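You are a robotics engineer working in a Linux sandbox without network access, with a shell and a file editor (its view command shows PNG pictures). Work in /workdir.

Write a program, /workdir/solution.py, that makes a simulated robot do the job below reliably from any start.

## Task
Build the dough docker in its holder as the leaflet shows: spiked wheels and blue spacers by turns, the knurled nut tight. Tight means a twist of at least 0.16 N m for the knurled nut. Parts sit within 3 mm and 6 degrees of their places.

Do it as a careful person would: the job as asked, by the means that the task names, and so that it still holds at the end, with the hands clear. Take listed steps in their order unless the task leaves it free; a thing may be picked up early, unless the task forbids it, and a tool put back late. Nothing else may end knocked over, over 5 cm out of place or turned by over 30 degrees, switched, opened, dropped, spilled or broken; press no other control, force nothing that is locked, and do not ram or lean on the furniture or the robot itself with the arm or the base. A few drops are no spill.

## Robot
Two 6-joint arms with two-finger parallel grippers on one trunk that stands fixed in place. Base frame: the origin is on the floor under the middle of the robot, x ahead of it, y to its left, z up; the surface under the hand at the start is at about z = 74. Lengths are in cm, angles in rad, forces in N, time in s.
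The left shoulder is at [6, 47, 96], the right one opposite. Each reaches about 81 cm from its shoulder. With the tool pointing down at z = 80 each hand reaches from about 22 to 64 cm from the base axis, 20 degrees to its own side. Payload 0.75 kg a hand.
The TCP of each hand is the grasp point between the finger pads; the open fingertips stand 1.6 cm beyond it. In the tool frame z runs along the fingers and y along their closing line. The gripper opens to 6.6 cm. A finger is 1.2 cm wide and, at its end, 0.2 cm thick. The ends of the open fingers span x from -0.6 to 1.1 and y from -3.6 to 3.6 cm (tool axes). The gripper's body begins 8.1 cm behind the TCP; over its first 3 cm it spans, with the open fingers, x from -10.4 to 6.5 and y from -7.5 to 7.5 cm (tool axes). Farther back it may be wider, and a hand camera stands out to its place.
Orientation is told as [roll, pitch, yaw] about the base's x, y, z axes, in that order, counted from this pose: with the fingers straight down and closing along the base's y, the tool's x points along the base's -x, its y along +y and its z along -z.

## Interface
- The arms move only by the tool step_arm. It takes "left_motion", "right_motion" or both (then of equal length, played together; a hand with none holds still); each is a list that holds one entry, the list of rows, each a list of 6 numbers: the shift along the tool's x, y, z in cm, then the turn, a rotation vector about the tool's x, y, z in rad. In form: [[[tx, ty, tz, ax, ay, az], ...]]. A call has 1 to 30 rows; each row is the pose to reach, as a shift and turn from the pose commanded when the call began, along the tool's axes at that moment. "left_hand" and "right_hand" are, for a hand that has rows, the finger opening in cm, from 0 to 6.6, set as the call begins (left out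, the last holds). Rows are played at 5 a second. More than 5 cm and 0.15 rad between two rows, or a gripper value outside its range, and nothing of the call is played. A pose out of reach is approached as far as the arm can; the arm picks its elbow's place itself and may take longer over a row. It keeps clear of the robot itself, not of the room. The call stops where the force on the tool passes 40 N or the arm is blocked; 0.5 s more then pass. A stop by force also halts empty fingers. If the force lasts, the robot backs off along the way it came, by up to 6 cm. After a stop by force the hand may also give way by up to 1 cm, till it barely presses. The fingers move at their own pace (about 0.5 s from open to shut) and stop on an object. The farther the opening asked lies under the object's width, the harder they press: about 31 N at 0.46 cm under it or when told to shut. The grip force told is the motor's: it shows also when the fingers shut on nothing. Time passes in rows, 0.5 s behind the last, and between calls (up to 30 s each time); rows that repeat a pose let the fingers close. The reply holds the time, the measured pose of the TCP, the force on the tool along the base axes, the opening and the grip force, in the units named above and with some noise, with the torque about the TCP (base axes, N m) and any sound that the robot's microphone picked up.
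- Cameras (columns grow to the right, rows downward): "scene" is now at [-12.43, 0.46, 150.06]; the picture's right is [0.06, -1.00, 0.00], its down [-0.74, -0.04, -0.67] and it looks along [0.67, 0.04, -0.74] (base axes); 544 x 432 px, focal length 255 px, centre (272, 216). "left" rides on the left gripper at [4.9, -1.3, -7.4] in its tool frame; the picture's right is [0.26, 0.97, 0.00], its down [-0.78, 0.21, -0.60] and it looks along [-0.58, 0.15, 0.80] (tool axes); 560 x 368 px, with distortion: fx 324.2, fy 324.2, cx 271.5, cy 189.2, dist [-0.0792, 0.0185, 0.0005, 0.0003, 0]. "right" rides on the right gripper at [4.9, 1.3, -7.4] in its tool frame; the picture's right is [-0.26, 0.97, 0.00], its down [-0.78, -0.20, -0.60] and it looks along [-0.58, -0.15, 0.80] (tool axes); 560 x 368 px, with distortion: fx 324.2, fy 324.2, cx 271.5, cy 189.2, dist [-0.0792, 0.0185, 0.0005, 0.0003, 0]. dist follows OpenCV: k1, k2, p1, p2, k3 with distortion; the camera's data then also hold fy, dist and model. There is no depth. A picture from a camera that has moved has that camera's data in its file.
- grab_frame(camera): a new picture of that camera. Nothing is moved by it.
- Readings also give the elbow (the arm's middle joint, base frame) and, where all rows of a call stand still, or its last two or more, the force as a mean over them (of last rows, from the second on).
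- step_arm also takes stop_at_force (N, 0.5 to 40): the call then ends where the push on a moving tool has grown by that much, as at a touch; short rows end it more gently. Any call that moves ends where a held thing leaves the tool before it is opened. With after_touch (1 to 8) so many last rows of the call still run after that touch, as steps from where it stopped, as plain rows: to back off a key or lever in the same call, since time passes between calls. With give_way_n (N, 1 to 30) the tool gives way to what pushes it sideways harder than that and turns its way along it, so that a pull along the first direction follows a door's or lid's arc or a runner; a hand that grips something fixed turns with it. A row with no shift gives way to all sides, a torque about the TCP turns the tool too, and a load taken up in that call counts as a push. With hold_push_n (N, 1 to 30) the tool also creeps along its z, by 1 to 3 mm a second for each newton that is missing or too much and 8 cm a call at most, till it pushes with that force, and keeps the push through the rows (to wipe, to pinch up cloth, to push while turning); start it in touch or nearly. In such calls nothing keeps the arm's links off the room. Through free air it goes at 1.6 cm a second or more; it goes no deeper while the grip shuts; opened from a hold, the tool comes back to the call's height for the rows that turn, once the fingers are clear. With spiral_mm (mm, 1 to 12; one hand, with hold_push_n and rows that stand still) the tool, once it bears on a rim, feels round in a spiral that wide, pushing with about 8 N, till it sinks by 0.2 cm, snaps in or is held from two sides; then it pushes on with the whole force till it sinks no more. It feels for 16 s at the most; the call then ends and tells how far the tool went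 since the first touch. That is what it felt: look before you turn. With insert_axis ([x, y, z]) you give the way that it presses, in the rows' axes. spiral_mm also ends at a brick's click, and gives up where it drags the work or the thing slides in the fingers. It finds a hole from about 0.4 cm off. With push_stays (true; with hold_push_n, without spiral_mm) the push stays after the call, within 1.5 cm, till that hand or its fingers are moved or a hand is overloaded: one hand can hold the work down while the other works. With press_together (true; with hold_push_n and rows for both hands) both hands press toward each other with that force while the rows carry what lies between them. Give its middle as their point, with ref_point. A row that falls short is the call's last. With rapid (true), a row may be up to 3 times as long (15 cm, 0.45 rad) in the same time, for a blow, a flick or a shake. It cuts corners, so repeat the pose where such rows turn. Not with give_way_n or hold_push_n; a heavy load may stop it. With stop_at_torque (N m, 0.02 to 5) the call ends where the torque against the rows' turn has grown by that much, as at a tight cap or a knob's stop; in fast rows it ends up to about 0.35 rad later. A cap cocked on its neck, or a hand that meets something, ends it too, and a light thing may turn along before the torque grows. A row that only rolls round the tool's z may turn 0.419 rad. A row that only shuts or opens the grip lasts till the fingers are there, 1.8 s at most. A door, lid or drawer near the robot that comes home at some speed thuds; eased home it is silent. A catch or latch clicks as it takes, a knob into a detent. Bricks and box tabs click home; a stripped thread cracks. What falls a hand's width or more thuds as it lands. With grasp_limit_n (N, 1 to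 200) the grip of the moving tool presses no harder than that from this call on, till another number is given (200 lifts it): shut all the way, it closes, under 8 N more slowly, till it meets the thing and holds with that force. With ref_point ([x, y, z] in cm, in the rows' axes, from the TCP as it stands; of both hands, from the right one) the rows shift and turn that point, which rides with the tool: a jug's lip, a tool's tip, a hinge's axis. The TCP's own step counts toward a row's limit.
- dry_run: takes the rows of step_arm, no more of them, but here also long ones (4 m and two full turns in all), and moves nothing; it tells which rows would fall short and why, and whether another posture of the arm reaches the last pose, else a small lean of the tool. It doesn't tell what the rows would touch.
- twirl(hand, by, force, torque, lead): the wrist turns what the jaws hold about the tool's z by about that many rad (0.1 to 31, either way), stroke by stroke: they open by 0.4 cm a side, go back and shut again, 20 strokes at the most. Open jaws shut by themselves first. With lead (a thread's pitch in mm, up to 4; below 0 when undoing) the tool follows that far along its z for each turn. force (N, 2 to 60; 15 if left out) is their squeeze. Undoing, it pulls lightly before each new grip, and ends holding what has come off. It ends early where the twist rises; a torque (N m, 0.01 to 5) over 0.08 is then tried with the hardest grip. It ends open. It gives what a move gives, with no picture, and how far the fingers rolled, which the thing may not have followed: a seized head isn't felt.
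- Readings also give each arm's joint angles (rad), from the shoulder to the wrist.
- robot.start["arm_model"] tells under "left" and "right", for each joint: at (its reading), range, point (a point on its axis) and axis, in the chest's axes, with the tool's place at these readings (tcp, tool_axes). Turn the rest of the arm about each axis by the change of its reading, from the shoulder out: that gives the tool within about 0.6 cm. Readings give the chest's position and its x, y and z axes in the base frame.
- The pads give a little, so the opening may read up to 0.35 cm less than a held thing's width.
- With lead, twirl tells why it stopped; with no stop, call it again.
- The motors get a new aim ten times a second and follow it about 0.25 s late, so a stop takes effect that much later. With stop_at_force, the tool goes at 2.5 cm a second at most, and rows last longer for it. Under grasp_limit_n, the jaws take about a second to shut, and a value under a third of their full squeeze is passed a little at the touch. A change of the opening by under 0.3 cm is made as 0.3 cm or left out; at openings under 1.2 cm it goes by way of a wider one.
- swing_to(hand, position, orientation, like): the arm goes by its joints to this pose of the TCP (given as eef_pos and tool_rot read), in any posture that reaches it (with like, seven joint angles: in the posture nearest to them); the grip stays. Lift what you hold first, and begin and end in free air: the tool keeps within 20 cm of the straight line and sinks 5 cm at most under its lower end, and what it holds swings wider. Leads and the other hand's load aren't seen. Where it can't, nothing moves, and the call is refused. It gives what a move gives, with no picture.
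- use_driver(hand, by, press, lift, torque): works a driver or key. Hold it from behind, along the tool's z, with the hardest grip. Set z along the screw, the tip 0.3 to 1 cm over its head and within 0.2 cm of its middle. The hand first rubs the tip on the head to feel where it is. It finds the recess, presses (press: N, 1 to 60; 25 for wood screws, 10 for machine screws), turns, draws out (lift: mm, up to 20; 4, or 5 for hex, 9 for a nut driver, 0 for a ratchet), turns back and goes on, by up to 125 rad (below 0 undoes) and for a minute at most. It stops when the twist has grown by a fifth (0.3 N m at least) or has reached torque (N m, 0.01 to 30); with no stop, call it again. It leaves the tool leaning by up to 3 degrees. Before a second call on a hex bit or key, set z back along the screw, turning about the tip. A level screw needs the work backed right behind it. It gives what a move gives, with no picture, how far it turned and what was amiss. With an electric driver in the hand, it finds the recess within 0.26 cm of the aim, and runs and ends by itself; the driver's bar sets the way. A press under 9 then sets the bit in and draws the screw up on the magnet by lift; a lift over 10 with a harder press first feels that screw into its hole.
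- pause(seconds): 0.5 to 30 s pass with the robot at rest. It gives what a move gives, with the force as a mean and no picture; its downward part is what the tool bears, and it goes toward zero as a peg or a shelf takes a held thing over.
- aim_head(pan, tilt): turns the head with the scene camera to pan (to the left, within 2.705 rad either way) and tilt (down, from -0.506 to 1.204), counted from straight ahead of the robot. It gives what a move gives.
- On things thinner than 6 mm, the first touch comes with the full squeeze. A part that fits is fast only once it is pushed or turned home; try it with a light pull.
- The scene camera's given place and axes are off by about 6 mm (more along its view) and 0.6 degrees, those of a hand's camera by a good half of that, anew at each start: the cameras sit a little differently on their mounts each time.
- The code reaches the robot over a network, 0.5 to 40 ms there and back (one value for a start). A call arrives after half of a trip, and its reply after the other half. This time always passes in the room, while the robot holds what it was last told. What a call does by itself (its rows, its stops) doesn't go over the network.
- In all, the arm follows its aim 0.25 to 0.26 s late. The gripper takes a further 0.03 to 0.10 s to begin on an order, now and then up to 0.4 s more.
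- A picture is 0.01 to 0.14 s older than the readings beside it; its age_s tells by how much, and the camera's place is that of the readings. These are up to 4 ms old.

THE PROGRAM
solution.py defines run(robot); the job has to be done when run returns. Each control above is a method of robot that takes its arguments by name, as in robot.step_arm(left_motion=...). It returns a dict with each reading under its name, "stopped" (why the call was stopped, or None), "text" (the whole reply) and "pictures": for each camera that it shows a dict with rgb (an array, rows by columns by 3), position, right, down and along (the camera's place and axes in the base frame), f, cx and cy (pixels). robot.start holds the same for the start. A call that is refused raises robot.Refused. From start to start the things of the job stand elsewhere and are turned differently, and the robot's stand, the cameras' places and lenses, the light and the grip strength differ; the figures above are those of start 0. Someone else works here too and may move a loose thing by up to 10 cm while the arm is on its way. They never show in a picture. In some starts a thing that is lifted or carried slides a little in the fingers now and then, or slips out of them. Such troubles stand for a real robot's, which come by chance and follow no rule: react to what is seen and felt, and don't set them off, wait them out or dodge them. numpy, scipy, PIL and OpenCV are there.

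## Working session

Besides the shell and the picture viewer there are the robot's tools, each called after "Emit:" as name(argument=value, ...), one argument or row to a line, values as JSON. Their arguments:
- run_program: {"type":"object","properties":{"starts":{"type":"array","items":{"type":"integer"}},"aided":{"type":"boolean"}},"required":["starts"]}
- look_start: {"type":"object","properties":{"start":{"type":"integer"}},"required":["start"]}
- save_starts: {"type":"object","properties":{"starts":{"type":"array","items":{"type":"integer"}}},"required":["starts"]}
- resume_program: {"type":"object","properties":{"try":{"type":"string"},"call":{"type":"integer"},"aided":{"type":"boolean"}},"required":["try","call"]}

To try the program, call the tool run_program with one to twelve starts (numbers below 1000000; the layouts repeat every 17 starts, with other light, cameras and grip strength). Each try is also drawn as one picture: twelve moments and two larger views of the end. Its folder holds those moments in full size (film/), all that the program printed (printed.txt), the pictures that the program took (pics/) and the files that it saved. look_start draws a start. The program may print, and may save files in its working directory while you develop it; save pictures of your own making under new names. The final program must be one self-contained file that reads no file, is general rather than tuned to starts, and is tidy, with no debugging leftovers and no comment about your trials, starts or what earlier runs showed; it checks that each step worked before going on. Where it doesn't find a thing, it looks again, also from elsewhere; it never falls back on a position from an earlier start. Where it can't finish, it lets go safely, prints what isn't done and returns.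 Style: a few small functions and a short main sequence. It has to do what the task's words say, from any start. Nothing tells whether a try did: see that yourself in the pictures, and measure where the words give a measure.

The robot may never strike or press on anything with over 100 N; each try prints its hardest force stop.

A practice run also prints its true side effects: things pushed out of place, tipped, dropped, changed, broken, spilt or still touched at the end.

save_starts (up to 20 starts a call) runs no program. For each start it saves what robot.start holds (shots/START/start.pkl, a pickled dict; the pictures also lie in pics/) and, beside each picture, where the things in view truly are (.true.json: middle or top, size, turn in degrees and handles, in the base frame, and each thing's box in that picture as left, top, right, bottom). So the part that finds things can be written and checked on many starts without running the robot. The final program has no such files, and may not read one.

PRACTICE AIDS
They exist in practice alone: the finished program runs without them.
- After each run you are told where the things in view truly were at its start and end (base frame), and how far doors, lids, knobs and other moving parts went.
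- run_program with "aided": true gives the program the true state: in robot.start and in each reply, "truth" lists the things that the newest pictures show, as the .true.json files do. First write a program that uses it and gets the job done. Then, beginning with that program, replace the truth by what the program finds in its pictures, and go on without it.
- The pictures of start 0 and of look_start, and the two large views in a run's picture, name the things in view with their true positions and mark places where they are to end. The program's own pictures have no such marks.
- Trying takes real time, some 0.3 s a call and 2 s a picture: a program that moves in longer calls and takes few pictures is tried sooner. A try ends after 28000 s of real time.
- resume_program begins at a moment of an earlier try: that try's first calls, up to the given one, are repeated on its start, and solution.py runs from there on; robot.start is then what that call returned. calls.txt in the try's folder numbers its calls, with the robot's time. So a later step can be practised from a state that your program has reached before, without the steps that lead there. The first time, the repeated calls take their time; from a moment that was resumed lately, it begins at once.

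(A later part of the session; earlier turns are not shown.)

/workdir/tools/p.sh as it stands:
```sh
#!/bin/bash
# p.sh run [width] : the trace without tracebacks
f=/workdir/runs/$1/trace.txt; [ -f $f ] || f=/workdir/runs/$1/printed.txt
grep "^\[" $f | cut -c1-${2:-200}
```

Emit:
run_program(
  starts=[40,44,51,52,53,54,55,56,57,58,59,60],
  aided=true,
)

```text
start 40: the program ran to its end; ended at 929 s after 613 calls; force stops 0; side effects: none; picture: runs/045_start40/film.png
truly, at the start (base frame, cm): docker holder middle [59.5, -5.9, 79.4], turned -100.0 degrees; docker frame middle [60.1, -34.6, 75.3], turned -102.0 degrees; spiked wheel middle [39.1, 17.2, 74.7], turned -89.0 degrees; wheel spacer middle [41.3, 3.1, 74.5], turned 60.0 degrees; spiked wheel middle [37.5, 32.7, 74.7], turned 141.0 degrees; spiked wheel middle [54.7, 17.2, 74.7], turned 155.0 degrees; wheel spacer middle [48.2, -9.3, 74.5], turned -115.0 degrees; spiked wheel middle [50.1, 28.8, 74.7], turned -74.0 degrees; wheel spacer middle [39.3, -14.3, 74.5], turned -162.0 degrees; spiked wheel middle [67.6, 22.2, 74.7], turned -90.0 degrees; knurled nut middle [39.3, -21.2, 74.7], turned 120.0 degrees
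truly, at the end (base frame, cm): docker holder middle [47.6, -0.9, 79.4], turned -53.0 degrees; docker frame middle [48.5, -2.2, 83.2], turned -53.0 degrees; spiked wheel middle [43.1, 5.0, 81.7], turned -61.0 degrees; spiked wheel middle [43.1, 5.0, 86.4], turned 179.0 degrees; spiked wheel middle [43.0, 5.0, 79.3], turned 149.0 degrees; spiked wheel middle [43.1, 5.0, 84.0], turned -60.0 degrees; spiked wheel middle [43.1, 5.0, 88.8], turned -121.0 degrees; knurled nut middle [43.1, 5.0, 90.5], turned -172.0 degrees
setbacks 0

start 44: the program ran to its end; ended at 902 s after 581 calls; force stops 0; side effects: none; picture: runs/045_start44/film.png
truly, at the start (base frame, cm): docker holder middle [47.6, -9.7, 79.4], turned 71.0 degrees; docker frame middle [40.6, -38.4, 75.3], turned -90.0 degrees; spiked wheel middle [25.3, 13.8, 74.7], turned -105.0 degrees; wheel spacer middle [28.0, -10.1, 74.5], turned -92.0 degrees; spiked wheel middle [34.6, 23.4, 74.7], turned -113.0 degrees; wheel spacer middle [34.1, -9.5, 74.5], turned -86.0 degrees; spiked wheel middle [39.6, 12.9, 74.7], turned -141.0 degrees; wheel spacer middle [35.7, -21.2, 74.5], turned -123.0 degrees; spiked wheel middle [45.0, 26.6, 74.7], turned 120.0 degrees; wheel spacer middle [26.8, -18.9, 74.5], turned 52.0 degrees; spiked wheel middle [53.1, 13.0, 74.7], turned -168.0 degrees; knurled nut middle [24.2, -30.7, 74.7], turned -90.0 degrees; leaflet middle [73.4, -11.8, 87.3], turned -77.0 degrees
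truly, at the end (base frame, cm): docker holder middle [37.7, 4.0, 79.4], turned -3.0 degrees; docker frame middle [39.2, 3.9, 83.2], turned -4.0 degrees; spiked wheel middle [30.2, 4.5, 81.7], turned 166.0 degrees; spiked wheel middle [30.2, 4.4, 84.0], turned -46.0 degrees; spiked wheel middle [30.2, 4.5, 86.4], turned 179.0 degrees; spiked wheel middle [30.2, 4.5, 79.3], turned 74.0 degrees; spiked wheel middle [30.2, 4.5, 88.8], turned 165.0 degrees; knurled nut middle [30.2, 4.5, 90.5], turned 145.0 degrees
setbacks 2

start 51: the program ran to its end; ended at 672 s after 467 calls; force stops 0; side effects: none; picture: runs/045_start51/film.png
truly, at the start (base frame, cm): docker holder middle [58.9, 4.6, 79.4], turned -112.0 degrees; docker frame middle [56.0, -24.2, 75.3], turned -124.0 degrees; spiked wheel middle [42.8, 28.7, 74.7], turned -82.0 degrees; wheel spacer middle [41.4, 11.1, 74.5], turned 54.0 degrees; spiked wheel middle [35.3, 38.9, 74.7], turned -109.0 degrees; wheel spacer middle [40.9, 6.8, 74.5], turned -101.0 degrees; spiked wheel middle [54.8, 30.5, 74.7], turned -125.0 degrees; wheel spacer middle [44.9, -8.0, 74.5], turned 65.0 degrees; spiked wheel middle [65.5, 37.5, 74.7], turned -98.0 degrees; wheel spacer middle [41.0, -3.9, 74.5], turned 90.0 degrees; spiked wheel middle [65.6, 25.5, 74.7], turned 64.0 degrees; knurled nut middle [39.5, -8.5, 74.7], turned 46.0 degrees
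truly, at the end (base frame, cm): docker holder middle [49.8, 8.3, 79.4], turned -70.0 degrees; docker frame middle [50.3, 7.0, 83.2], turned -71.0 degrees; spiked wheel middle [47.3, 15.5, 81.7], turned -135.0 degrees; spiked wheel middle [47.3, 15.4, 84.0], turned 133.0 degrees; spiked wheel middle [47.3, 15.4, 86.4], turned -135.0 degrees; spiked wheel middle [47.3, 15.4, 79.3], turned -106.0 degrees; spiked wheel middle [47.3, 15.5, 88.8], turned 73.0 degrees; knurled nut middle [47.3, 15.4, 90.5], turned 101.0 degrees
setbacks 0

start 52: the program ran to its end; ended at 1922 s after 1062 calls; force stops 0; side effects: none; picture: runs/045_start52/film.png
truly, at the start (base frame, cm): docker holder middle [38.9, -4.6, 79.4], turned 100.0 degrees; docker frame middle [34.9, -36.1, 75.3], turned -81.0 degrees; spiked wheel middle [22.4, 12.4, 74.7], turned -29.0 degrees; spiked wheel middle [22.5, 23.7, 74.7], turned 83.0 degrees; spiked wheel middle [35.1, 15.6, 74.7], turned 93.0 degrees; spiked wheel middle [44.0, 35.1, 74.7], turned 46.0 degrees; spiked wheel middle [44.9, 17.5, 74.7], turned 101.0 degrees; knurled nut middle [24.8, -20.4, 74.7], turned -111.0 degrees; leaflet middle [68.6, 8.0, 87.3], turned -97.0 degrees
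truly, at the end (base frame, cm): docker holder middle [35.1, 8.9, 79.4], turned 101.0 degrees; docker frame middle [34.7, 10.3, 83.2], turned 101.0 degrees; spiked wheel middle [36.5, 1.6, 88.8], turned -75.0 degrees; spiked wheel middle [36.5, 1.6, 86.4], turned 165.0 degrees; spiked wheel middle [36.5, 1.6, 84.0], turned 164.0 degrees; spiked wheel middle [36.5, 1.6, 81.7], turned -135.0 degrees; spiked wheel middle [36.5, 1.6, 79.3], turned 105.0 degrees; knurled nut middle [36.5, 1.6, 91.3], turned 136.0 degrees; leaflet middle [68.6, 8.0, 87.3], turned -97.0 degrees
ERROR KeyError('too many setbacks')
setbacks 12

start 53: the program ran to its end; ended at 854 s after 557 calls; force stops 0; side effects: none; picture: runs/045_start53/film.png
truly, at the start (base frame, cm): docker holder middle [38.0, 1.0, 79.4], turned -90.0 degrees; docker frame middle [38.9, -25.8, 75.3], turned -72.0 degrees; spiked wheel middle [22.2, 18.2, 74.7], turned -170.0 degrees; wheel spacer middle [28.5, 18.0, 74.5], turned -95.0 degrees; spiked wheel middle [22.9, 39.4, 74.7], turned 151.0 degrees; wheel spacer middle [26.4, 10.2, 74.5], turned -72.0 degrees; spiked wheel middle [35.4, 20.7, 74.7], turned 63.0 degrees; wheel spacer middle [24.6, -0.4, 74.5], turned 15.0 degrees; spiked wheel middle [53.1, 35.1, 74.7], turned -101.0 degrees; wheel spacer middle [23.5, 4.6, 74.5], turned -17.0 degrees; spiked wheel middle [48.3, 15.5, 74.7], turned -60.0 degrees; leaflet middle [66.0, 4.4, 87.3], turned -98.0 degrees
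truly, at the end (base frame, cm): docker holder middle [38.0, 1.0, 79.4], turned -90.0 degrees; docker frame middle [38.0, -0.4, 83.2], turned -90.0 degrees; spiked wheel middle [38.0, 8.6, 86.4], turned -120.0 degrees; spiked wheel middle [38.0, 8.6, 88.8], turned -149.0 degrees; spiked wheel middle [38.0, 8.6, 84.0], turned 76.0 degrees; spiked wheel middle [38.0, 8.6, 81.7], turned -124.0 degrees; spiked wheel middle [38.0, 8.6, 79.3], turned -61.0 degrees; knurled nut middle [38.0, 8.6, 90.5], turned 85.0 degrees
setbacks 2

start 54: the program ran to its end; ended at 800 s after 541 calls; force stops 0; side effects: none; picture: runs/045_start54/film.png
truly, at the start (base frame, cm): docker holder middle [53.6, -9.9, 79.4], turned -76.0 degrees; docker frame middle [40.4, -38.8, 75.3], turned -102.0 degrees; spiked wheel middle [42.3, 9.0, 74.7], turned -81.0 degrees; spiked wheel middle [45.2, 37.8, 74.7], turned 153.0 degrees; wheel spacer middle [36.1, -4.7, 74.5], turned 169.0 degrees; spiked wheel middle [34.0, 17.4, 74.7], turned 102.0 degrees; wheel spacer middle [41.2, 0.7, 74.5], turned -55.0 degrees; spiked wheel middle [46.2, 26.6, 74.7], turned 84.0 degrees; wheel spacer middle [42.1, -8.6, 74.5], turned 89.0 degrees; spiked wheel middle [55.9, 15.8, 74.7], turned 20.0 degrees; knurled nut middle [37.7, -15.9, 74.7], turned -160.0 degrees
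truly, at the end (base frame, cm): docker holder middle [47.6, 2.3, 79.4], turned -68.0 degrees; docker frame middle [48.1, 0.9, 83.2], turned -68.0 degrees; spiked wheel middle [44.8, 9.2, 88.8], turned -179.0 degrees; spiked wheel middle [44.7, 9.2, 84.0], turned 151.0 degrees; spiked wheel middle [44.8, 9.2, 86.4], turned 29.0 degrees; spiked wheel middle [44.8, 9.2, 81.7], turned 92.0 degrees; spiked wheel middle [44.8, 9.2, 79.3], turned 0.0 degrees; knurled nut middle [44.8, 9.2, 90.5], turned -70.0 degrees
setbacks 0

start 55: the program ran to its end; ended at 806 s after 541 calls; force stops 0; side effects: none; picture: runs/045_start55/film.png
truly, at the start (base frame, cm): docker holder middle [56.6, 2.1, 79.4], turned -104.0 degrees; docker frame middle [55.1, -29.3, 75.3], turned -118.0 degrees; spiked wheel middle [44.8, 24.2, 74.7], turned 177.0 degrees; wheel spacer middle [36.8, 7.9, 74.5], turned 20.0 degrees; spiked wheel middle [43.9, 32.0, 74.7], turned -91.0 degrees; wheel spacer middle [35.2, 1.0, 74.5], turned -151.0 degrees; spiked wheel middle [52.4, 21.7, 74.7], turned 12.0 degrees; wheel spacer middle [53.2, -14.0, 74.5], turned -4.0 degrees; spiked wheel middle [53.5, 39.1, 74.7], turned 63.0 degrees; wheel spacer middle [44.1, -5.2, 74.5], turned 159.0 degrees; spiked wheel middle [62.7, 27.3, 74.7], turned -16.0 degrees; knurled nut middle [42.4, -10.8, 74.7], turned 154.0 degrees
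truly, at the end (base frame, cm): docker holder middle [49.1, 5.0, 79.4], turned -72.0 degrees; docker frame middle [49.5, 3.6, 83.2], turned -72.0 degrees; spiked wheel middle [46.7, 12.1, 88.8], turned 148.0 degrees; spiked wheel middle [46.8, 12.1, 84.0], turned 120.0 degrees; spiked wheel middle [46.7, 12.2, 86.4], turned 30.0 degrees; spiked wheel middle [46.8, 12.2, 81.7], turned 60.0 degrees; spiked wheel middle [46.7, 12.1, 79.3], turned -33.0 degrees; knurled nut middle [46.7, 12.1, 90.5], turned 155.0 degrees
setbacks 2

start 56: the program ran to its end; ended at 808 s after 520 calls; force stops 0; side effects: none; picture: runs/045_start56/film.png
truly, at the start (base frame, cm): docker holder middle [46.2, -6.5, 79.4], turned -94.0 degrees; docker frame middle [34.8, -34.2, 75.3], turned -77.0 degrees; spiked wheel middle [28.6, 10.9, 74.7], turned 150.0 degrees; spiked wheel middle [29.4, 25.1, 74.7], turned -179.0 degrees; wheel spacer middle [36.8, 5.7, 74.5], turned -6.0 degrees; spiked wheel middle [39.9, 12.9, 74.7], turned -126.0 degrees; wheel spacer middle [27.8, -10.3, 74.5], turned -98.0 degrees; spiked wheel middle [34.3, 37.4, 74.7], turned 162.0 degrees; wheel spacer middle [37.3, -14.1, 74.5], turned -16.0 degrees; spiked wheel middle [47.4, 23.8, 74.7], turned 103.0 degrees; knurled nut middle [36.4, -1.4, 74.7], turned 136.0 degrees; leaflet middle [66.4, -7.1, 87.3], turned -99.0 degrees
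truly, at the end (base frame, cm): docker holder middle [46.4, 7.5, 79.4], turned -95.0 degrees; docker frame middle [46.3, 6.1, 83.2], turned -95.0 degrees; spiked wheel middle [47.1, 15.0, 86.4], turned -167.0 degrees; spiked wheel middle [47.1, 15.1, 81.7], turned 103.0 degrees; spiked wheel middle [47.1, 15.1, 79.3], turned -122.0 degrees; spiked wheel middle [47.1, 15.0, 88.8], turned 57.0 degrees; spiked wheel middle [47.1, 15.0, 84.0], turned 103.0 degrees; knurled nut middle [47.1, 15.0, 90.5], turned -169.0 degrees
setbacks 1

start 57: the program ran to its end; ended at 840 s after 568 calls; force stops 0; side effects: none; picture: runs/045_start57/film.png
truly, at the start (base frame, cm): docker holder middle [59.5, -5.9, 79.4], turned -100.0 degrees; docker frame middle [60.1, -34.6, 75.3], turned -102.0 degrees; spiked wheel middle [39.1, 17.2, 74.7], turned -89.0 degrees; wheel spacer middle [41.3, 3.1, 74.5], turned 60.0 degrees; spiked wheel middle [37.5, 32.7, 74.7], turned 141.0 degrees; spiked wheel middle [54.7, 17.2, 74.7], turned 155.0 degrees; wheel spacer middle [48.2, -9.3, 74.5], turned -115.0 degrees; spiked wheel middle [50.1, 28.8, 74.7], turned -74.0 degrees; wheel spacer middle [39.3, -14.3, 74.5], turned -162.0 degrees; spiked wheel middle [67.6, 22.2, 74.7], turned -90.0 degrees; knurled nut middle [39.3, -21.2, 74.7], turned 120.0 degrees
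truly, at the end (base frame, cm): docker holder middle [54.4, 11.9, 79.4], turned -75.0 degrees; docker frame middle [54.7, 10.5, 83.2], turned -75.0 degrees; spiked wheel middle [52.3, 19.1, 81.7], turned -107.0 degrees; spiked wheel middle [52.4, 19.1, 84.0], turned 74.0 degrees; spiked wheel middle [52.3, 19.2, 79.3], turned 133.0 degrees; spiked wheel middle [52.3, 19.1, 86.4], turned -15.0 degrees; spiked wheel middle [52.3, 19.1, 88.8], turned -110.0 degrees; knurled nut middle [52.4, 19.1, 90.5], turned -94.0 degrees
setbacks 0

start 58: the program ran to its end; ended at 675 s after 489 calls; force stops 0; side effects: none; picture: runs/045_start58/film.png
truly, at the start (base frame, cm): docker holder middle [44.3, -0.9, 79.4], turned -94.0 degrees; docker frame middle [35.9, -29.6, 75.3], turned -98.0 degrees; spiked wheel middle [35.3, 24.8, 74.7], turned -51.0 degrees; wheel spacer middle [25.6, 7.4, 74.5], turned 49.0 degrees; spiked wheel middle [30.1, 39.7, 74.7], turned 137.0 degrees; wheel spacer middle [31.2, 5.4, 74.5], turned -112.0 degrees; spiked wheel middle [45.5, 23.0, 74.7], turned 105.0 degrees; wheel spacer middle [24.6, -1.4, 74.5], turned 175.0 degrees; spiked wheel middle [50.8, 39.4, 74.7], turned 121.0 degrees; wheel spacer middle [33.8, -4.6, 74.5], turned -170.0 degrees; spiked wheel middle [55.3, 9.4, 74.7], turned -102.0 degrees; knurled nut middle [30.3, 0.8, 74.7], turned 18.0 degrees
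truly, at the end (base frame, cm): docker holder middle [44.3, -0.9, 79.4], turned -94.0 degrees; docker frame middle [44.1, -2.4, 83.2], turned -94.0 degrees; spiked wheel middle [44.8, 6.6, 84.0], turned -120.0 degrees; spiked wheel middle [44.9, 6.6, 86.4], turned -152.0 degrees; spiked wheel middle [44.8, 6.6, 81.7], turned 59.0 degrees; spiked wheel middle [44.8, 6.6, 79.3], turned 59.0 degrees; spiked wheel middle [44.9, 6.6, 88.8], turned -93.0 degrees; knurled nut middle [44.8, 6.6, 90.5], turned 53.0 degrees
setbacks 0

start 59: the program ran to its end; ended at 759 s after 477 calls; force stops 0; side effects: none; picture: runs/045_start59/film.png
truly, at the start (base frame, cm): docker holder middle [42.4, -10.3, 79.4], turned -93.0 degrees; docker frame middle [41.4, -38.5, 75.3], turned -71.0 degrees; spiked wheel middle [23.7, 13.0, 74.7], turned 166.0 degrees; wheel spacer middle [30.1, -8.5, 74.5], turned 92.0 degrees; spiked wheel middle [34.9, 25.2, 74.7], turned 168.0 degrees; wheel spacer middle [31.6, -1.2, 74.5], turned -77.0 degrees; spiked wheel middle [35.9, 13.7, 74.7], turned -57.0 degrees; wheel spacer middle [34.1, -14.0, 74.5], turned -89.0 degrees; spiked wheel middle [43.7, 22.9, 74.7], turned -105.0 degrees; wheel spacer middle [25.3, -10.6, 74.5], turned -37.0 degrees; spiked wheel middle [44.9, 10.7, 74.7], turned 174.0 degrees; knurled nut middle [21.6, -30.7, 74.7], turned -92.0 degrees; leaflet middle [65.9, -1.1, 87.3], turned -108.0 degrees
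truly, at the end (base frame, cm): docker holder middle [40.0, -2.5, 79.4], turned -77.0 degrees; docker frame middle [40.3, -3.9, 83.2], turned -78.0 degrees; spiked wheel middle [38.4, 4.8, 88.8], turned -41.0 degrees; spiked wheel middle [38.4, 4.8, 81.7], turned 92.0 degrees; spiked wheel middle [38.4, 4.8, 84.0], turned -46.0 degrees; spiked wheel middle [38.4, 4.8, 86.4], turned -105.0 degrees; spiked wheel middle [38.4, 4.9, 79.3], turned 151.0 degrees; knurled nut middle [38.3, 4.8, 90.5], turned 148.0 degrees
setbacks 1

start 60: the program ran to its end; ended at 733 s after 470 calls; force stops 0; side effects: none; picture: runs/045_start60/film.png
truly, at the start (base frame, cm): docker holder middle [51.4, 3.2, 79.4], turned -2.0 degrees; docker frame middle [55.9, -19.3, 75.3], turned -89.0 degrees; spiked wheel middle [32.2, 20.4, 74.7], turned 97.0 degrees; wheel spacer middle [27.9, 0.5, 74.5], turned -89.0 degrees; spiked wheel middle [35.1, 34.5, 74.7], turned 156.0 degrees; wheel spacer middle [30.4, 8.5, 74.5], turned -74.0 degrees; spiked wheel middle [44.5, 16.0, 74.7], turned -104.0 degrees; wheel spacer middle [34.1, 0.1, 74.5], turned -3.0 degrees; spiked wheel middle [53.2, 27.4, 74.7], turned 12.0 degrees; wheel spacer middle [44.5, -7.2, 74.5], turned -81.0 degrees; spiked wheel middle [53.8, 14.8, 74.7], turned 61.0 degrees; knurled nut middle [41.2, -16.8, 74.7], turned 7.0 degrees
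truly, at the end (base frame, cm): docker holder middle [46.4, 6.3, 79.4], turned -4.0 degrees; docker frame middle [47.9, 6.2, 83.2], turned -5.0 degrees; spiked wheel middle [39.0, 6.9, 84.0], turned 15.0 degrees; spiked wheel middle [39.1, 6.9, 81.7], turned 74.0 degrees; spiked wheel middle [39.0, 6.9, 86.4], turned -75.0 degrees; spiked wheel middle [39.0, 6.9, 79.3], turned -29.0 degrees; spiked wheel middle [39.0, 6.9, 88.8], turned 45.0 degrees; knurled nut middle [39.0, 6.9, 90.5], turned -47.0 degrees
setbacks 1
```

```bash
cd /workdir; for n in 40 44 51 52 53 54 55 56 57 58 59 60; do echo "== $n"; tools/p.sh 045_start$n 220 | grep -E "SETBACK|slip"; done; tools/p.sh 045_start52 250 | awk '/mark put on wheel 5/{f=1} f' | head -90
```

```text
== 40
== 44
[208 358s] SETBACK something slipped out of the left hand @ attempt>thread_part>fetch>pick>slide>follow>play
[308 496s] SETBACK something slipped out of the right hand @ attempt>thread_part>guide_down>slip_on>aim_at_tip>sight_tip>travel>follow>play
== 51
== 52
[124 241s] SETBACK the axle's tip is not where it should be @ attempt>set_frame>sight_tip
[303 568s] SETBACK the wheel is not where it was @ attempt>thread_part>fetch>pick>approach>measure
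[322 597s] SETBACK the wheel is not to be seen in the hand @ attempt>thread_part>guide_down>slip_on>aim_at_tip
[516 865s] SETBACK the axle's tip is not where it should be @ attempt>thread_part>guide_down>slip_on>aim_at_tip>sight_tip
[525 887s] SETBACK the axle's tip is not where it should be @ attempt>thread_part>guide_down>slip_on>aim_at_tip>sight_tip
[552 932s] SETBACK the axle's tip is not where it should be @ attempt>thread_part>guide_down>slip_on>aim_at_tip>sight_tip
[615 1030s] SETBACK the nut is not to be seen on the axle @ attempt>fit_nut>straighten>sight_nut
[750 1276s] SETBACK the nut is not to be seen on the axle @ attempt>fit_nut>sight_nut
[767 1320s] SETBACK the nut is not where it was @ attempt>fit_nut>seat>seat_nut>fetch>pick>approach>measure
[900 1583s] SETBACK the nut is not to be seen on the axle @ attempt>fit_nut>sight_nut
[919 1630s] SETBACK the nut is not where it was @ attempt>fit_nut>seat>seat_nut>fetch>pick>approach>measure
[1062 1922s] SETBACK the nut is not to be seen on the axle @ attempt>fit_nut>sight_nut
== 53
[376 492s] SETBACK something slipped out of the left hand @ attempt>fit_nut>seat>seat_nut>fetch>pick>slide>follow>play
[430 615s] SETBACK the nut is not where it was @ attempt>fit_nut>seat>seat_nut>fetch>move_part>pick>approach>measure
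== 54
== 55
[265 398s] SETBACK something slipped out of the left hand @ attempt>thread_part>guide_down>slip_on>aim_at_tip>sight_tip>travel>follow>play
[273 413s] SETBACK the wheel is not where it was @ attempt>thread_part>fetch>pick>approach>measure
== 56
[62 135s] SETBACK the holder is not where it was @ attempt>set_frame>bring_holder>pull
== 57
== 58
== 59
[24 65s] SETBACK the wheel is not where it was @ attempt>set_frame>bring_holder>move_part>pick>approach>measure
== 60
[351 526s] SETBACK something slipped out of the right hand @ attempt>fit_nut>seat>seat_nut>fetch>pick>slide>follow>play
[578 980s] == mark put on wheel 5
[581 986s]   measure right lean 0.44 nut 0 {3: 0.57, 2: 1.0, 14: 0.05} [ 25.03 -20.06  74.07] moved 0.9 true ([24.8, -20.4, 74.7], -111.0, 0)
[588 994s]   land [-0.02 -0.16 -0.05] [3.4, 2.6, -1.5] [(0.35, 1.0), (0.05, 0.5), (0.0, 6.6), (0.0, 11.2)]
[589 995s]   shut_on 2.7 2.55 32.5
[594 1002s]   find_tip [36.56  1.78 91.46] off [-0.19 -0.41  0.26] score 0.61
[594 1002s]   aim_at_tip right 0.45 {2: 0.71} [-0.17 -0.    1.84] ([31.9, -0.2, 94.8], 140.0, 1) ([34.8, 10.3, 83.2], 101.0, 0)
[600 1009s]   settle True [-0.08 -0.03  0.01]
[601 1010s]     sink 0.02 [ 0.22 -0.02  0.02] [0.0, -1.0, 5.0] 
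[602 1011s]     sink 0.48 [0.48 0.04 0.48] [0.2, -3.0, 10.3] 
[603 1012s]     sink 0.0 [0.15 0.04 0.  ] [1.3, -1.5, 5.0] 
[605 1015s] == mark seat_nut
[610 1025s]   sight_nut {2: 0.68} [36.52  1.84 90.56] ([36.5, 1.6, 91.3], 136.0, 0) ([34.7, 10.3, 83.2], 101.0, 0)
[615 1030s] SETBACK the nut is not to be seen on the axle @ attempt>fit_nut>straighten>sight_nut
[617 1034s]   locate_holder [35.13  9.45] 101.8 true ([35.1, 8.9, 79.4], 101.0, 0)
[619 1039s]   learn_from_holder True {13: 0.91}
[619 1039s]   calibrate left [35.03  9.62] 101.9 true ([35.1, 8.9, 79.4], 101.0, 0)
[745 1268s]   search False {}
[750 1276s] SETBACK the nut is not to be seen on the axle @ attempt>fit_nut>sight_nut
[752 1279s]   locate_holder [35.12  9.57] 101.5 true ([35.1, 8.9, 79.4], 101.0, 0)
[754 1284s]   learn_from_holder False {13: 0.84}
[757 1292s]   learn_from_holder True {13: 0.97}
[757 1292s]   calibrate left [35.05  9.38] 101.6 true ([35.1, 8.9, 79.4], 101.0, 0)
[765 1313s]   search True {'nut': 1}
[767 1320s] SETBACK the nut is not where it was @ attempt>fit_nut>seat>seat_nut>fetch>pick>approach>measure
[769 1327s]   locate_holder [35.07  9.5 ] 101.7 true ([35.1, 8.9, 79.4], 101.0, 0)
[771 1333s]   learn_from_holder True {13: 0.8}
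[771 1333s]   calibrate left [34.96  9.57] 101.9 true ([35.1, 8.9, 79.4], 101.0, 0)
[895 1576s]   search False {}
[900 1583s] SETBACK the nut is not to be seen on the axle @ attempt>fit_nut>sight_nut
[902 1586s]   locate_holder [35.    9.54] 101.8 true ([35.1, 8.9, 79.4], 101.0, 0)
[904 1592s]   learn_from_holder False {13: 0.78}
[907 1600s]   learn_from_holder True {13: 0.88}
[907 1600s]   calibrate left [35.    9.42] 101.6 true ([35.1, 8.9, 79.4], 101.0, 0)
[917 1624s]   search True {'nut': 1}
[919 1630s] SETBACK the nut is not where it was @ attempt>fit_nut>seat>seat_nut>fetch>pick>approach>measure
[921 1636s]   locate_holder [34.98  9.5 ] 101.8 true ([35.1, 8.9, 79.4], 101.0, 0)
[923 1642s]   learn_from_holder False {13: 0.95}
[926 1650s]   learn_from_holder True {13: 0.9}
[926 1650s]   calibrate left [34.94  9.5 ] 101.8 true ([35.1, 8.9, 79.4], 101.0, 0)
[1057 1914s]   search False {}
[1062 1922s] SETBACK the nut is not to be seen on the axle @ attempt>fit_nut>sight_nut
[1062 1922s] end; real 2733 cpu 171
```

```bash
cd /workdir; cat tools/see2.py tools/lib.py; ls runs/045_start52/pics | head -130 | tr '\n' ' '; tools/p.sh 045_start52 200 | grep -E "find_tip|aim_at|SETB|measure" | head -70
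```

```text
# see2.py run n1,n2,.. callers scale cols [x0 y0 x1 y1]
import sys
exec(open('/workdir/tools/lib.py').read())
run=sys.argv[1]; ns=[int(x) for x in sys.argv[2].split(',')]; who=sys.argv[3].split(',') if sys.argv[3] else None; sc=float(sys.argv[4]); cols=int(sys.argv[5]); box=[int(int(x)*sc) for x in sys.argv[6:10]]
L=log(run); V=looks(run,ns); ims=[]
for n,v in V.items():
    im=cv2.resize(v.picture['rgb'][:,:,::-1],None,fx=sc,fy=sc,interpolation=cv2.INTER_CUBIC); best={}
    for e in L:
        if e[0]=='fit' and e[1]==n and (who is None or e[9] in who):
            key=(e[9],len(e[5]),tuple(np.round(e[7][:2,3]/6)) if e[9]=='note' else 0)
            if key not in best or e[8]>=best[key][8]: best[key]=e
    txt=[]
    for key,e in best.items():
        v.pose=e[3]; v.hidden=np.frombuffer(zlib.decompress(e[4]),np.uint8).reshape(v.hidden.shape)
        if key[0]!='note' or e[8]>.3: show(v,[Solid(*s) for s in e[5]],e[7],sc,im=im,crop=False)
        if key[0]!='note': txt.append(f'{key[0][:9]} {e[8]:.2f}')
    if box: im=im[box[1]:box[3],box[0]:box[2]]
    ims.append(label(im[::-1,::-1],f'{n} {v.side} '+' '.join(txt)))
cv2.imwrite('/workdir/v/a.png',tile(ims,cols))
import sys,json,glob,pickle,time; sys.path.insert(0,'/workdir/tools')
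exec(''.join(open(f).read() for f in sorted(glob.glob('/workdir/src/[a-y]_*.py'))))
from vis0 import tile
np.set_printoptions(precision=2,suppress=True,linewidth=170)
def load(f):
    pic=json.load(open(f+'.json')); pic['rgb']=cv2.imread(f+'.png')[:,:,::-1].copy(); return View(pic,camera_pose(pic))
def show(v,solids,pose,sc=3,span=2,pad=15,im=None,crop=True):
    if im is None: im=cv2.resize(v.picture['rgb'][:,:,::-1],None,fx=sc,fy=sc,interpolation=cv2.INTER_CUBIC)
    f=v.edges(solids,pose,span)
    if not f: return im
    P,px,n,g=f; u=v.project(P)
    for a,b,k in zip(u,px,g):
        cv2.circle(im,tuple(map(int,np.round(((a+.5)*sc-.5)*16))),12,(0,0,255) if k and norm(a-b)<1.2 else (0,255,255),-1,cv2.LINE_AA,4)
    if not crop: return im
    lo=np.maximum(u.min(0)-pad,0).astype(int)*sc; hi=(u.max(0)+pad).astype(int)*sc
    return im[lo[1]:hi[1],lo[0]:hi[0]]
class Fake:
    def __init__(s,start): s.start=start
def start(s): return pickle.load(open(f'/workdir/shots/{s}/start.pkl','rb'))
def things(s):
    th={}
    for f in glob.glob(f'/workdir/shots/{s}/pics/*.true.json'):
        for t in json.load(open(f))['things']: th[(t['name'],tuple(t['centre']))]=t
    return list(th.values())
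import zlib,os
def log(run): return pickle.load(open(f'/workdir/runs/{run}/log.pkl','rb'))
def looks(run,only=None):
    out={}; L=[e for e in log(run) if e[0]=='look']
    for side in ('left','right'):
        E=[e for e in L if e[2]==side]; F=sorted(glob.glob(f'/workdir/runs/{run}/pics/*_{side}.png'),key=lambda f:int(f.split('/')[-1].split('_')[0]))
        for e,f in zip(E,F[len(F)-len(E):]):
            _,n,side,joints,opening,pose,tcp,pic,truth=e
            if only is not None and n not in only: continue
            v=View(dict(pic,rgb=cv2.imread(f)[:,:,::-1].copy()),pose); v.hide(finger_solids(opening),tcp)
            v.side,v.joints,v.tcp,v.truth,v.opening,v.n,v.file=side,joints,tcp,truth,opening,n,f; out[n]=v
    return dict(sorted(out.items()))
def label(im,s): 
    im=np.ascontiguousarray(im); cv2.putText(im,str(s),(3,13),0,.45,(0,0,0),3); cv2.putText(im,str(s),(3,13),0,.45,(255,255,255),1); return im
def bundle(views,model,m,msig,poses,spread,spans=(10,6,4,3,2,2),extra=None):
    m0=np.array(m,float); m=m0.copy(); N=len(m); X=np.zeros((len(views),6))
    for span in spans:
        obs=[]
        S=model(m); dS=[model(m+1e-3*e) for e in np.eye(N)]
        C=np.vstack([s.corners for s in S]); dC=np.array([np.vstack([s.corners for s in d])-C for d in dS])/1e-3
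        for v,p,x in zip(views,poses,X):
            T=p@moved(x); rows=[]
            for k,s in enumerate(S):
                if s.edge is None: continue
                only=[t if j==k else t._replace(edge=None) for j,t in enumerate(S)]
                f=v.edges(only,T,span)
                if not f: continue
                P,px,n,g=f; P=apply(inverse(T),P[g])
                if not len(P): continue
                # point on segment between two corners
                c=s.corners; off=sum(len(t.corners) for t in S[:k]); loc=apply(inverse(v.pose)@T,c); h=cv2.convexHull((loc[:,:2]/loc[:,2:]*324).astype(np.float32),returnPoints=False)[:,0]; h2=np.roll(h,-1)
                d=c[h2]-c[h]; t=np.clip(((P[:,None]-c[h])*d).sum(2)/((d*d).sum(1)+1e-12),0,1); e=norm(c[h]+t[...,None]*d-P[:,None],axis=2).argmin(1); t=t[np.arange(len(P)),e][:,None]
                rows.append((P,dC[:,off+h[e]]*(1-t)+dC[:,off+h2[e]]*t,px[g],n[g]))
            obs.append((np.vstack([r[0] for r in rows]),np.concatenate([r[1] for r in rows],1),np.vstack([r[2] for r in rows]),np.vstack([r[3] for r in rows])))
        mm=m.copy()
        def res(z):
            r=[]
            for v,p,x,(P,dP,px,n) in zip(views,poses,z[N:].reshape(-1,6),obs):
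                r.append(((v.project(apply(p@moved(x),P+np.tensordot(z[:N]-mm,dP,1)))-px)*n).sum(1))
            return np.concatenate(r)
        z=np.r_[m,X.ravel()]; pr=1/np.r_[msig,np.tile(spread,len(views))]**2; z0=np.r_[m0,X.ravel()*0]
        for it in range(4):
            r=res(z); J=np.array([res(z+1e-5*e)-r for e in np.eye(len(z))])/1e-5; W=J/(1+(r/(span/3))**2)**2
            Cv=inverse(W@J.T+np.diag(pr)); z=z-Cv@(W@r+pr*(z-z0))
        m=z[:N]; X=z[N:].reshape(-1,6); print(span,round(float(np.median(abs(res(z)))),2),m)
    print('sd',np.sqrt(np.diag(Cv))[:N]*.5)
    return m,[p@moved(x) for p,x in zip(poses,X)]
def checkpoint(run,n):
    if 'restore' not in globals():
        h=open('/workdir/dev/harness.py').read(); exec(h.replace('View.fit=fit_logged','').replace('Arm.look=look_logged','').replace('def run(robot)','def run_(robot)').replace('precision=2','precision=3'),globals())
    return restore(None,open(f'/workdir/runs/{run}/cp_{n}.bin','rb').read())
def close():
    for run,n,t,f,pic,pose,tcp,opening in pickle.load(open('/workdir/v/close.pkl','rb')):
        def view(f=f,pic=pic,pose=pose,tcp=tcp,opening=opening):
            v=View(dict(pic,rgb=cv2.imread(f)[:,:,::-1].copy()),pose); v.hide(finger_solids(opening),tcp); v.tcp=tcp; return v
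        yield run,n,t,view
def crop(v,p,r=55,sc=2):
    c=v.project(np.array(p,float)); return cv2.resize(cv2.getRectSubPix(v.picture['rgb'][:,:,::-1].copy(),(2*r,2*r),tuple(map(float,c))),None,fx=sc,fy=sc,interpolation=cv2.INTER_CUBIC)[::-1,::-1]
000_left.json 000_left.png 000_right.json 000_right.png 000_scene.json 000_scene.png 003_left.json 003_left.png 006_right.json 006_right.png 007_scene.json 007_scene.png 010_left.json 010_left.png 014_left.json 014_left.png 017_left.json 017_left.png 021_right.json 021_right.png 024_right.json 024_right.png 028_right.json 028_right.png 032_left.json 032_left.png 056_right.json 056_right.png 075_scene.json 075_scene.png 077_right.json 077_right.png 080_right.json 080_right.png 097_scene.json 097_scene.png 099_right.json 099_right.png 1000_left.json 1000_left.png 1002_left.json 1002_left.png 1004_left.json 1004_left.png 1007_right.json 1007_right.png 1009_right.json 1009_right.png 1011_right.json 1011_right.png 1013_right.json 1013_right.png 1016_left.json 1016_left.png 1018_left.json 1018_left.png 1020_left.json 1020_left.png 1022_left.json 1022_left.png 1024_left.json 1024_left.png 1027_left.json 1027_left.png 102_right.json 102_right.png 1030_right.json 1030_right.png 1032_right.json 1032_right.png 1034_right.json 1034_right.png 1038_left.json 1038_left.png 1041_right.json 1041_right.png 1043_right.json 1043_right.png 1045_right.json 1045_right.png 1048_left.json 1048_left.png 1051_right.json 1051_right.png 1054_left.json 1054_left.png 1057_right.json 1057_right.png 1059_right.json 1059_right.png 1062_left.json 1062_left.png 1064_left.json 1064_left.png 1067_right.json 1067_right.png 1070_right.json 1070_right.png 1072_right.json 1072_right.png 1075_left.json 1075_left.png 1078_right.json 1078_right.png 1080_right.json 1080_right.png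 1083_left.json 1083_left.png 1085_left.json 1085_left.png 1087_left.json 1087_left.png 1089_left.json 1089_left.png 1091_left.json 1091_left.png 1094_right.json 1094_right.png 1096_right.json 1096_right.png 1098_right.json 1098_right.png 1101_left.json 1101_left.png 1104_right.json 1104_right.png 1107_left.json 1107_left.png 1110_right.json 1110_right.png [24 64s]   measure left lean 0.32 wheel 0 {14: 0.77, 2: 0.3} [35.14 15.86 74.19] moved 0.0 true ([35.1, 15.6, 74.7], 93.0, 0)
[73 153s]   !! step_arm stopped in row 1 (right hand): the held thing left the tool; the commanded pose is now the measured one []
[81 171s]   measure right lean 0.22 frame 0 {8: 0.84, 2: 0.36, 14: 0.16} [ 35.19 -34.97  74.11] moved 0.0 true ([34.9, -36.1, 75.3], -81.0, 88)
[95 196s]   find_tip [ 33.1    9.84 103.2 ] off [-0.8   0.7   0.19] score 0.61
[124 241s]   find_tip [36.75  1.88 91.2 ] off [0. 0. 0.] score 0.0
[124 241s] SETBACK the axle's tip is not where it should be @ attempt>set_frame>sight_tip
[248 500s]   find_tip [36.55  1.92 91.29] off [-0.1   0.08  0.09] score 0.46
[250 503s]   measure left lean 0.46 wheel 0 {14: 0.89, 2: 0} [44.8  17.87 74.05] moved 0.2 true ([44.9, 17.5, 74.7], 101.0, 0)
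[263 517s]   find_tip [36.53  1.91 91.25] off [-0.12  0.08  0.05] score 0.57
[263 517s]   aim_at_tip left 0.46 {14: 0.65} [-0.05 -0.    1.77] ([32.2, 3.6, 94.9], 105.0, 1) ([34.7, 10.3, 83.2], 102.0, 0)
[278 537s]   measure left lean 0.44 spacer 0 {2: 0.91, 14: 0.07} [ 27.06 -14.03  73.84] moved 0.4 true ([27.0, -14.2, 74.5], -119.0, 0)
[290 551s]   find_tip [36.56  1.94 91.35] off [-0.09  0.11  0.15] score 0.63
[290 551s]   aim_at_tip left 0.47 {2: 0.93} [-0.34  0.02  1.8 ] ([32.0, 3.4, 95.1], -118.0, 1) ([34.7, 10.3, 83.2], 102.0, 0)
[303 568s] SETBACK the wheel is not where it was @ attempt>thread_part>fetch>pick>approach>measure
[309 581s]   measure left lean 0.44 wheel 0 {14: 0.89, 2: 0.11} [43.84 35.49 74.15] moved 0.0 true ([44.0, 35.1, 74.7], 46.0, 0)
[322 597s]   find_tip [36.52  2.08 90.57] off [-0.07 -0.05 -0.63] score 0.33
[322 597s] SETBACK the wheel is not to be seen in the hand @ attempt>thread_part>guide_down>slip_on>aim_at_tip
[336 628s]   measure left lean 0.45 wheel 0 {14: 0.88, 2: 0.07} [35.85 43.1  74.12] moved 0.0 true ([36.0, 42.7, 74.7], 75.0, 0)
[349 645s]   find_tip [36.42  1.99 91.35] off [-0.37 -0.25  0.15] score 0.59
[349 645s]   aim_at_tip left 0.45 {14: 0.66} [-0.14  0.    1.75] ([32.3, 3.9, 95.0], -135.0, 1) ([34.7, 10.3, 83.2], 101.0, 0)
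[363 663s]   measure left lean 0.21 spacer 0 {2: 0.95, 14: 0.07} [28.24 -5.9  74.  ] moved 0.1 true ([28.2, -6.2, 74.5], -13.0, 0)
[375 677s]   find_tip [36.52  2.04 91.36] off [-0.28 -0.2   0.16] score 0.66
[375 677s]   aim_at_tip left 0.22 {2: 0.83} [0.11 0.01 1.95] ([31.8, 2.6, 95.3], -13.0, 1) ([34.7, 10.3, 83.2], 102.0, 0)
[390 696s]   measure left lean 0.45 wheel 0 {14: 0.86, 2: 0.11} [35.69 30.54 74.12] moved 0.0 true ([35.9, 30.2, 74.7], 135.0, 0)
[402 710s]   find_tip [36.47  1.97 91.34] off [-0.33 -0.26  0.14] score 0.6
[402 710s]   aim_at_tip left 0.45 {14: 0.62} [ 0.08 -0.01  1.87] ([32.4, 3.6, 95.1], 165.0, 0) ([34.7, 10.3, 83.2], 102.0, 0)
[419 738s]   measure right lean -0.31 spacer 0 {2: 0.95, 14: 0.24} [28.01  5.55 73.95] moved 0.3 true ([27.7, 5.2, 74.5], -3.0, 0)
[431 752s]   find_tip [36.73  1.8  91.25] off [-0.06 -0.44  0.05] score 0.6
[431 752s]   aim_at_tip right -0.3 {2: 0.99} [ 0.58 -0.04  1.96] ([40.2, -1.3, 95.1], 15.0, 1) ([34.7, 10.3, 83.2], 102.0, 0)
[448 773s]   measure left lean 0.44 wheel 0 {14: 0.96, 2: 0.3} [22.46 23.89 74.02] moved 0.1 true ([22.5, 23.7, 74.7], 83.0, 0)
[460 789s]   find_tip [36.44  1.96 91.39] off [-0.35 -0.28  0.19] score 0.53
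[460 789s]   aim_at_tip left 0.44 {14: 0.64} [-0.03 -0.    1.84] ([32.1, 4.1, 94.7], 164.0, 1) ([34.8, 10.3, 83.2], 101.0, 0)
[476 814s]   measure right lean 0.63 spacer 0 {2: 0.92} [19.15 -1.96 73.99] moved 0.1 true ([18.9, -2.4, 74.5], 178.0, 0)
[488 828s]   find_tip [36.75  1.82 91.4 ] off [-0.04 -0.42  0.2 ] score 0.63
[488 828s]   aim_at_tip right 0.66 {2: 0.99} [-0.22 -0.01  1.82] ([31.7, -0.6, 94.2], 104.0, 1) ([34.8, 10.3, 83.2], 101.0, 0)
[503 852s]   measure left lean -0.29 wheel 0 {14: 0.93} [22.27 12.66 74.13] moved 0.4 true ([22.4, 12.4, 74.7], -29.0, 0)
[516 865s]   find_tip [36.79  2.24 91.2 ] off [0. 0. 0.] score 0.0
[516 865s] SETBACK the axle's tip is not where it should be @ attempt>thread_part>guide_down>slip_on>aim_at_tip>sight_tip
[525 887s]   find_tip [36.31  2.11 91.39] off [-0.46 -0.08  0.19] score 0.22
[525 887s] SETBACK the axle's tip is not where it should be @ attempt>thread_part>guide_down>slip_on>aim_at_tip>sight_tip
[539 916s]   measure left lean 0.45 wheel 0 {14: 0.9, 2: 0} [35.94 42.92 74.15] moved 0.2 true ([36.1, 42.6, 74.7], 75.0, 0)
[552 932s]   find_tip [36.    2.11 91.68] off [-0.79 -0.1   0.48] score 0.03
[552 932s] SETBACK the axle's tip is not where it should be @ attempt>thread_part>guide_down>slip_on>aim_at_tip>sight_tip
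[561 957s]   find_tip [36.46  2.01 91.36] off [-0.3  -0.18  0.16] score 0.36
[561 957s]   aim_at_tip left 0.45 {14: 0.59} [-0.1 -0.   1.8] ([32.6, 3.8, 94.7], -75.0, 2) ([34.8, 10.3, 83.2], 101.0, 0)
[581 986s]   measure right lean 0.44 nut 0 {3: 0.57, 2: 1.0, 14: 0.05} [ 25.03 -20.06  74.07] moved 0.9 true ([24.8, -20.4, 74.7], -111.0, 0)
[594 1002s]   find_tip [36.56  1.78 91.46] off [-0.19 -0.41  0.26] score 0.61
[594 1002s]   aim_at_tip right 0.45 {2: 0.71} [-0.17 -0.    1.84] ([31.9, -0.2, 94.8], 140.0, 1) ([34.8, 10.3, 83.2], 101.0, 0)
[615 1030s] SETBACK the nut is not to be seen on the axle @ attempt>fit_nut>straighten>sight_nut
[750 1276s] SETBACK the nut is not to be seen on the axle @ attempt>fit_nut>sight_nut
[767 1320s] SETBACK the nut is not where it was @ attempt>fit_nut>seat>seat_nut>fetch>pick>approach>measure
[900 1583s] SETBACK the nut is not to be seen on the axle @ attempt>fit_nut>sight_nut
[919 1630s] SETBACK the nut is not where it was @ attempt>fit_nut>seat>seat_nut>fetch>pick>approach>measure
[1062 1922s] SETBACK the nut is not to be seen on the axle @ attempt>fit_nut>sight_nut
```

```bash
cd /workdir; python3 tools/see2.py 045_start52 610,615,750,900 sight_nut 1.4 2
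```

```text
(no output)
```

View /workdir/v/a.png

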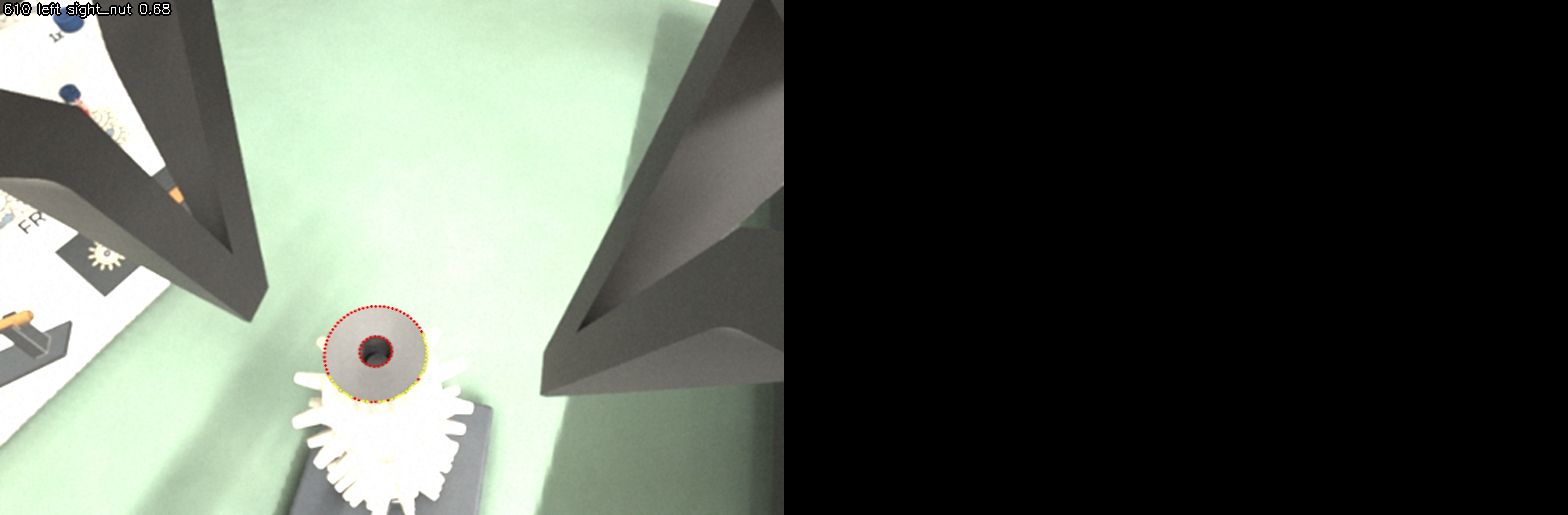

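```bash
cd /workdir; python3 tools/see2.py 045_start52 614,749,899,1061 sight_nut 2.5 4 200 60 400 260; cp v/a.png v/b.png; python3 tools/see2.py 045_start52 122,124,514,516,523,525,550,552,320,322 '' 0.9 4
```

```text
(no output)
```

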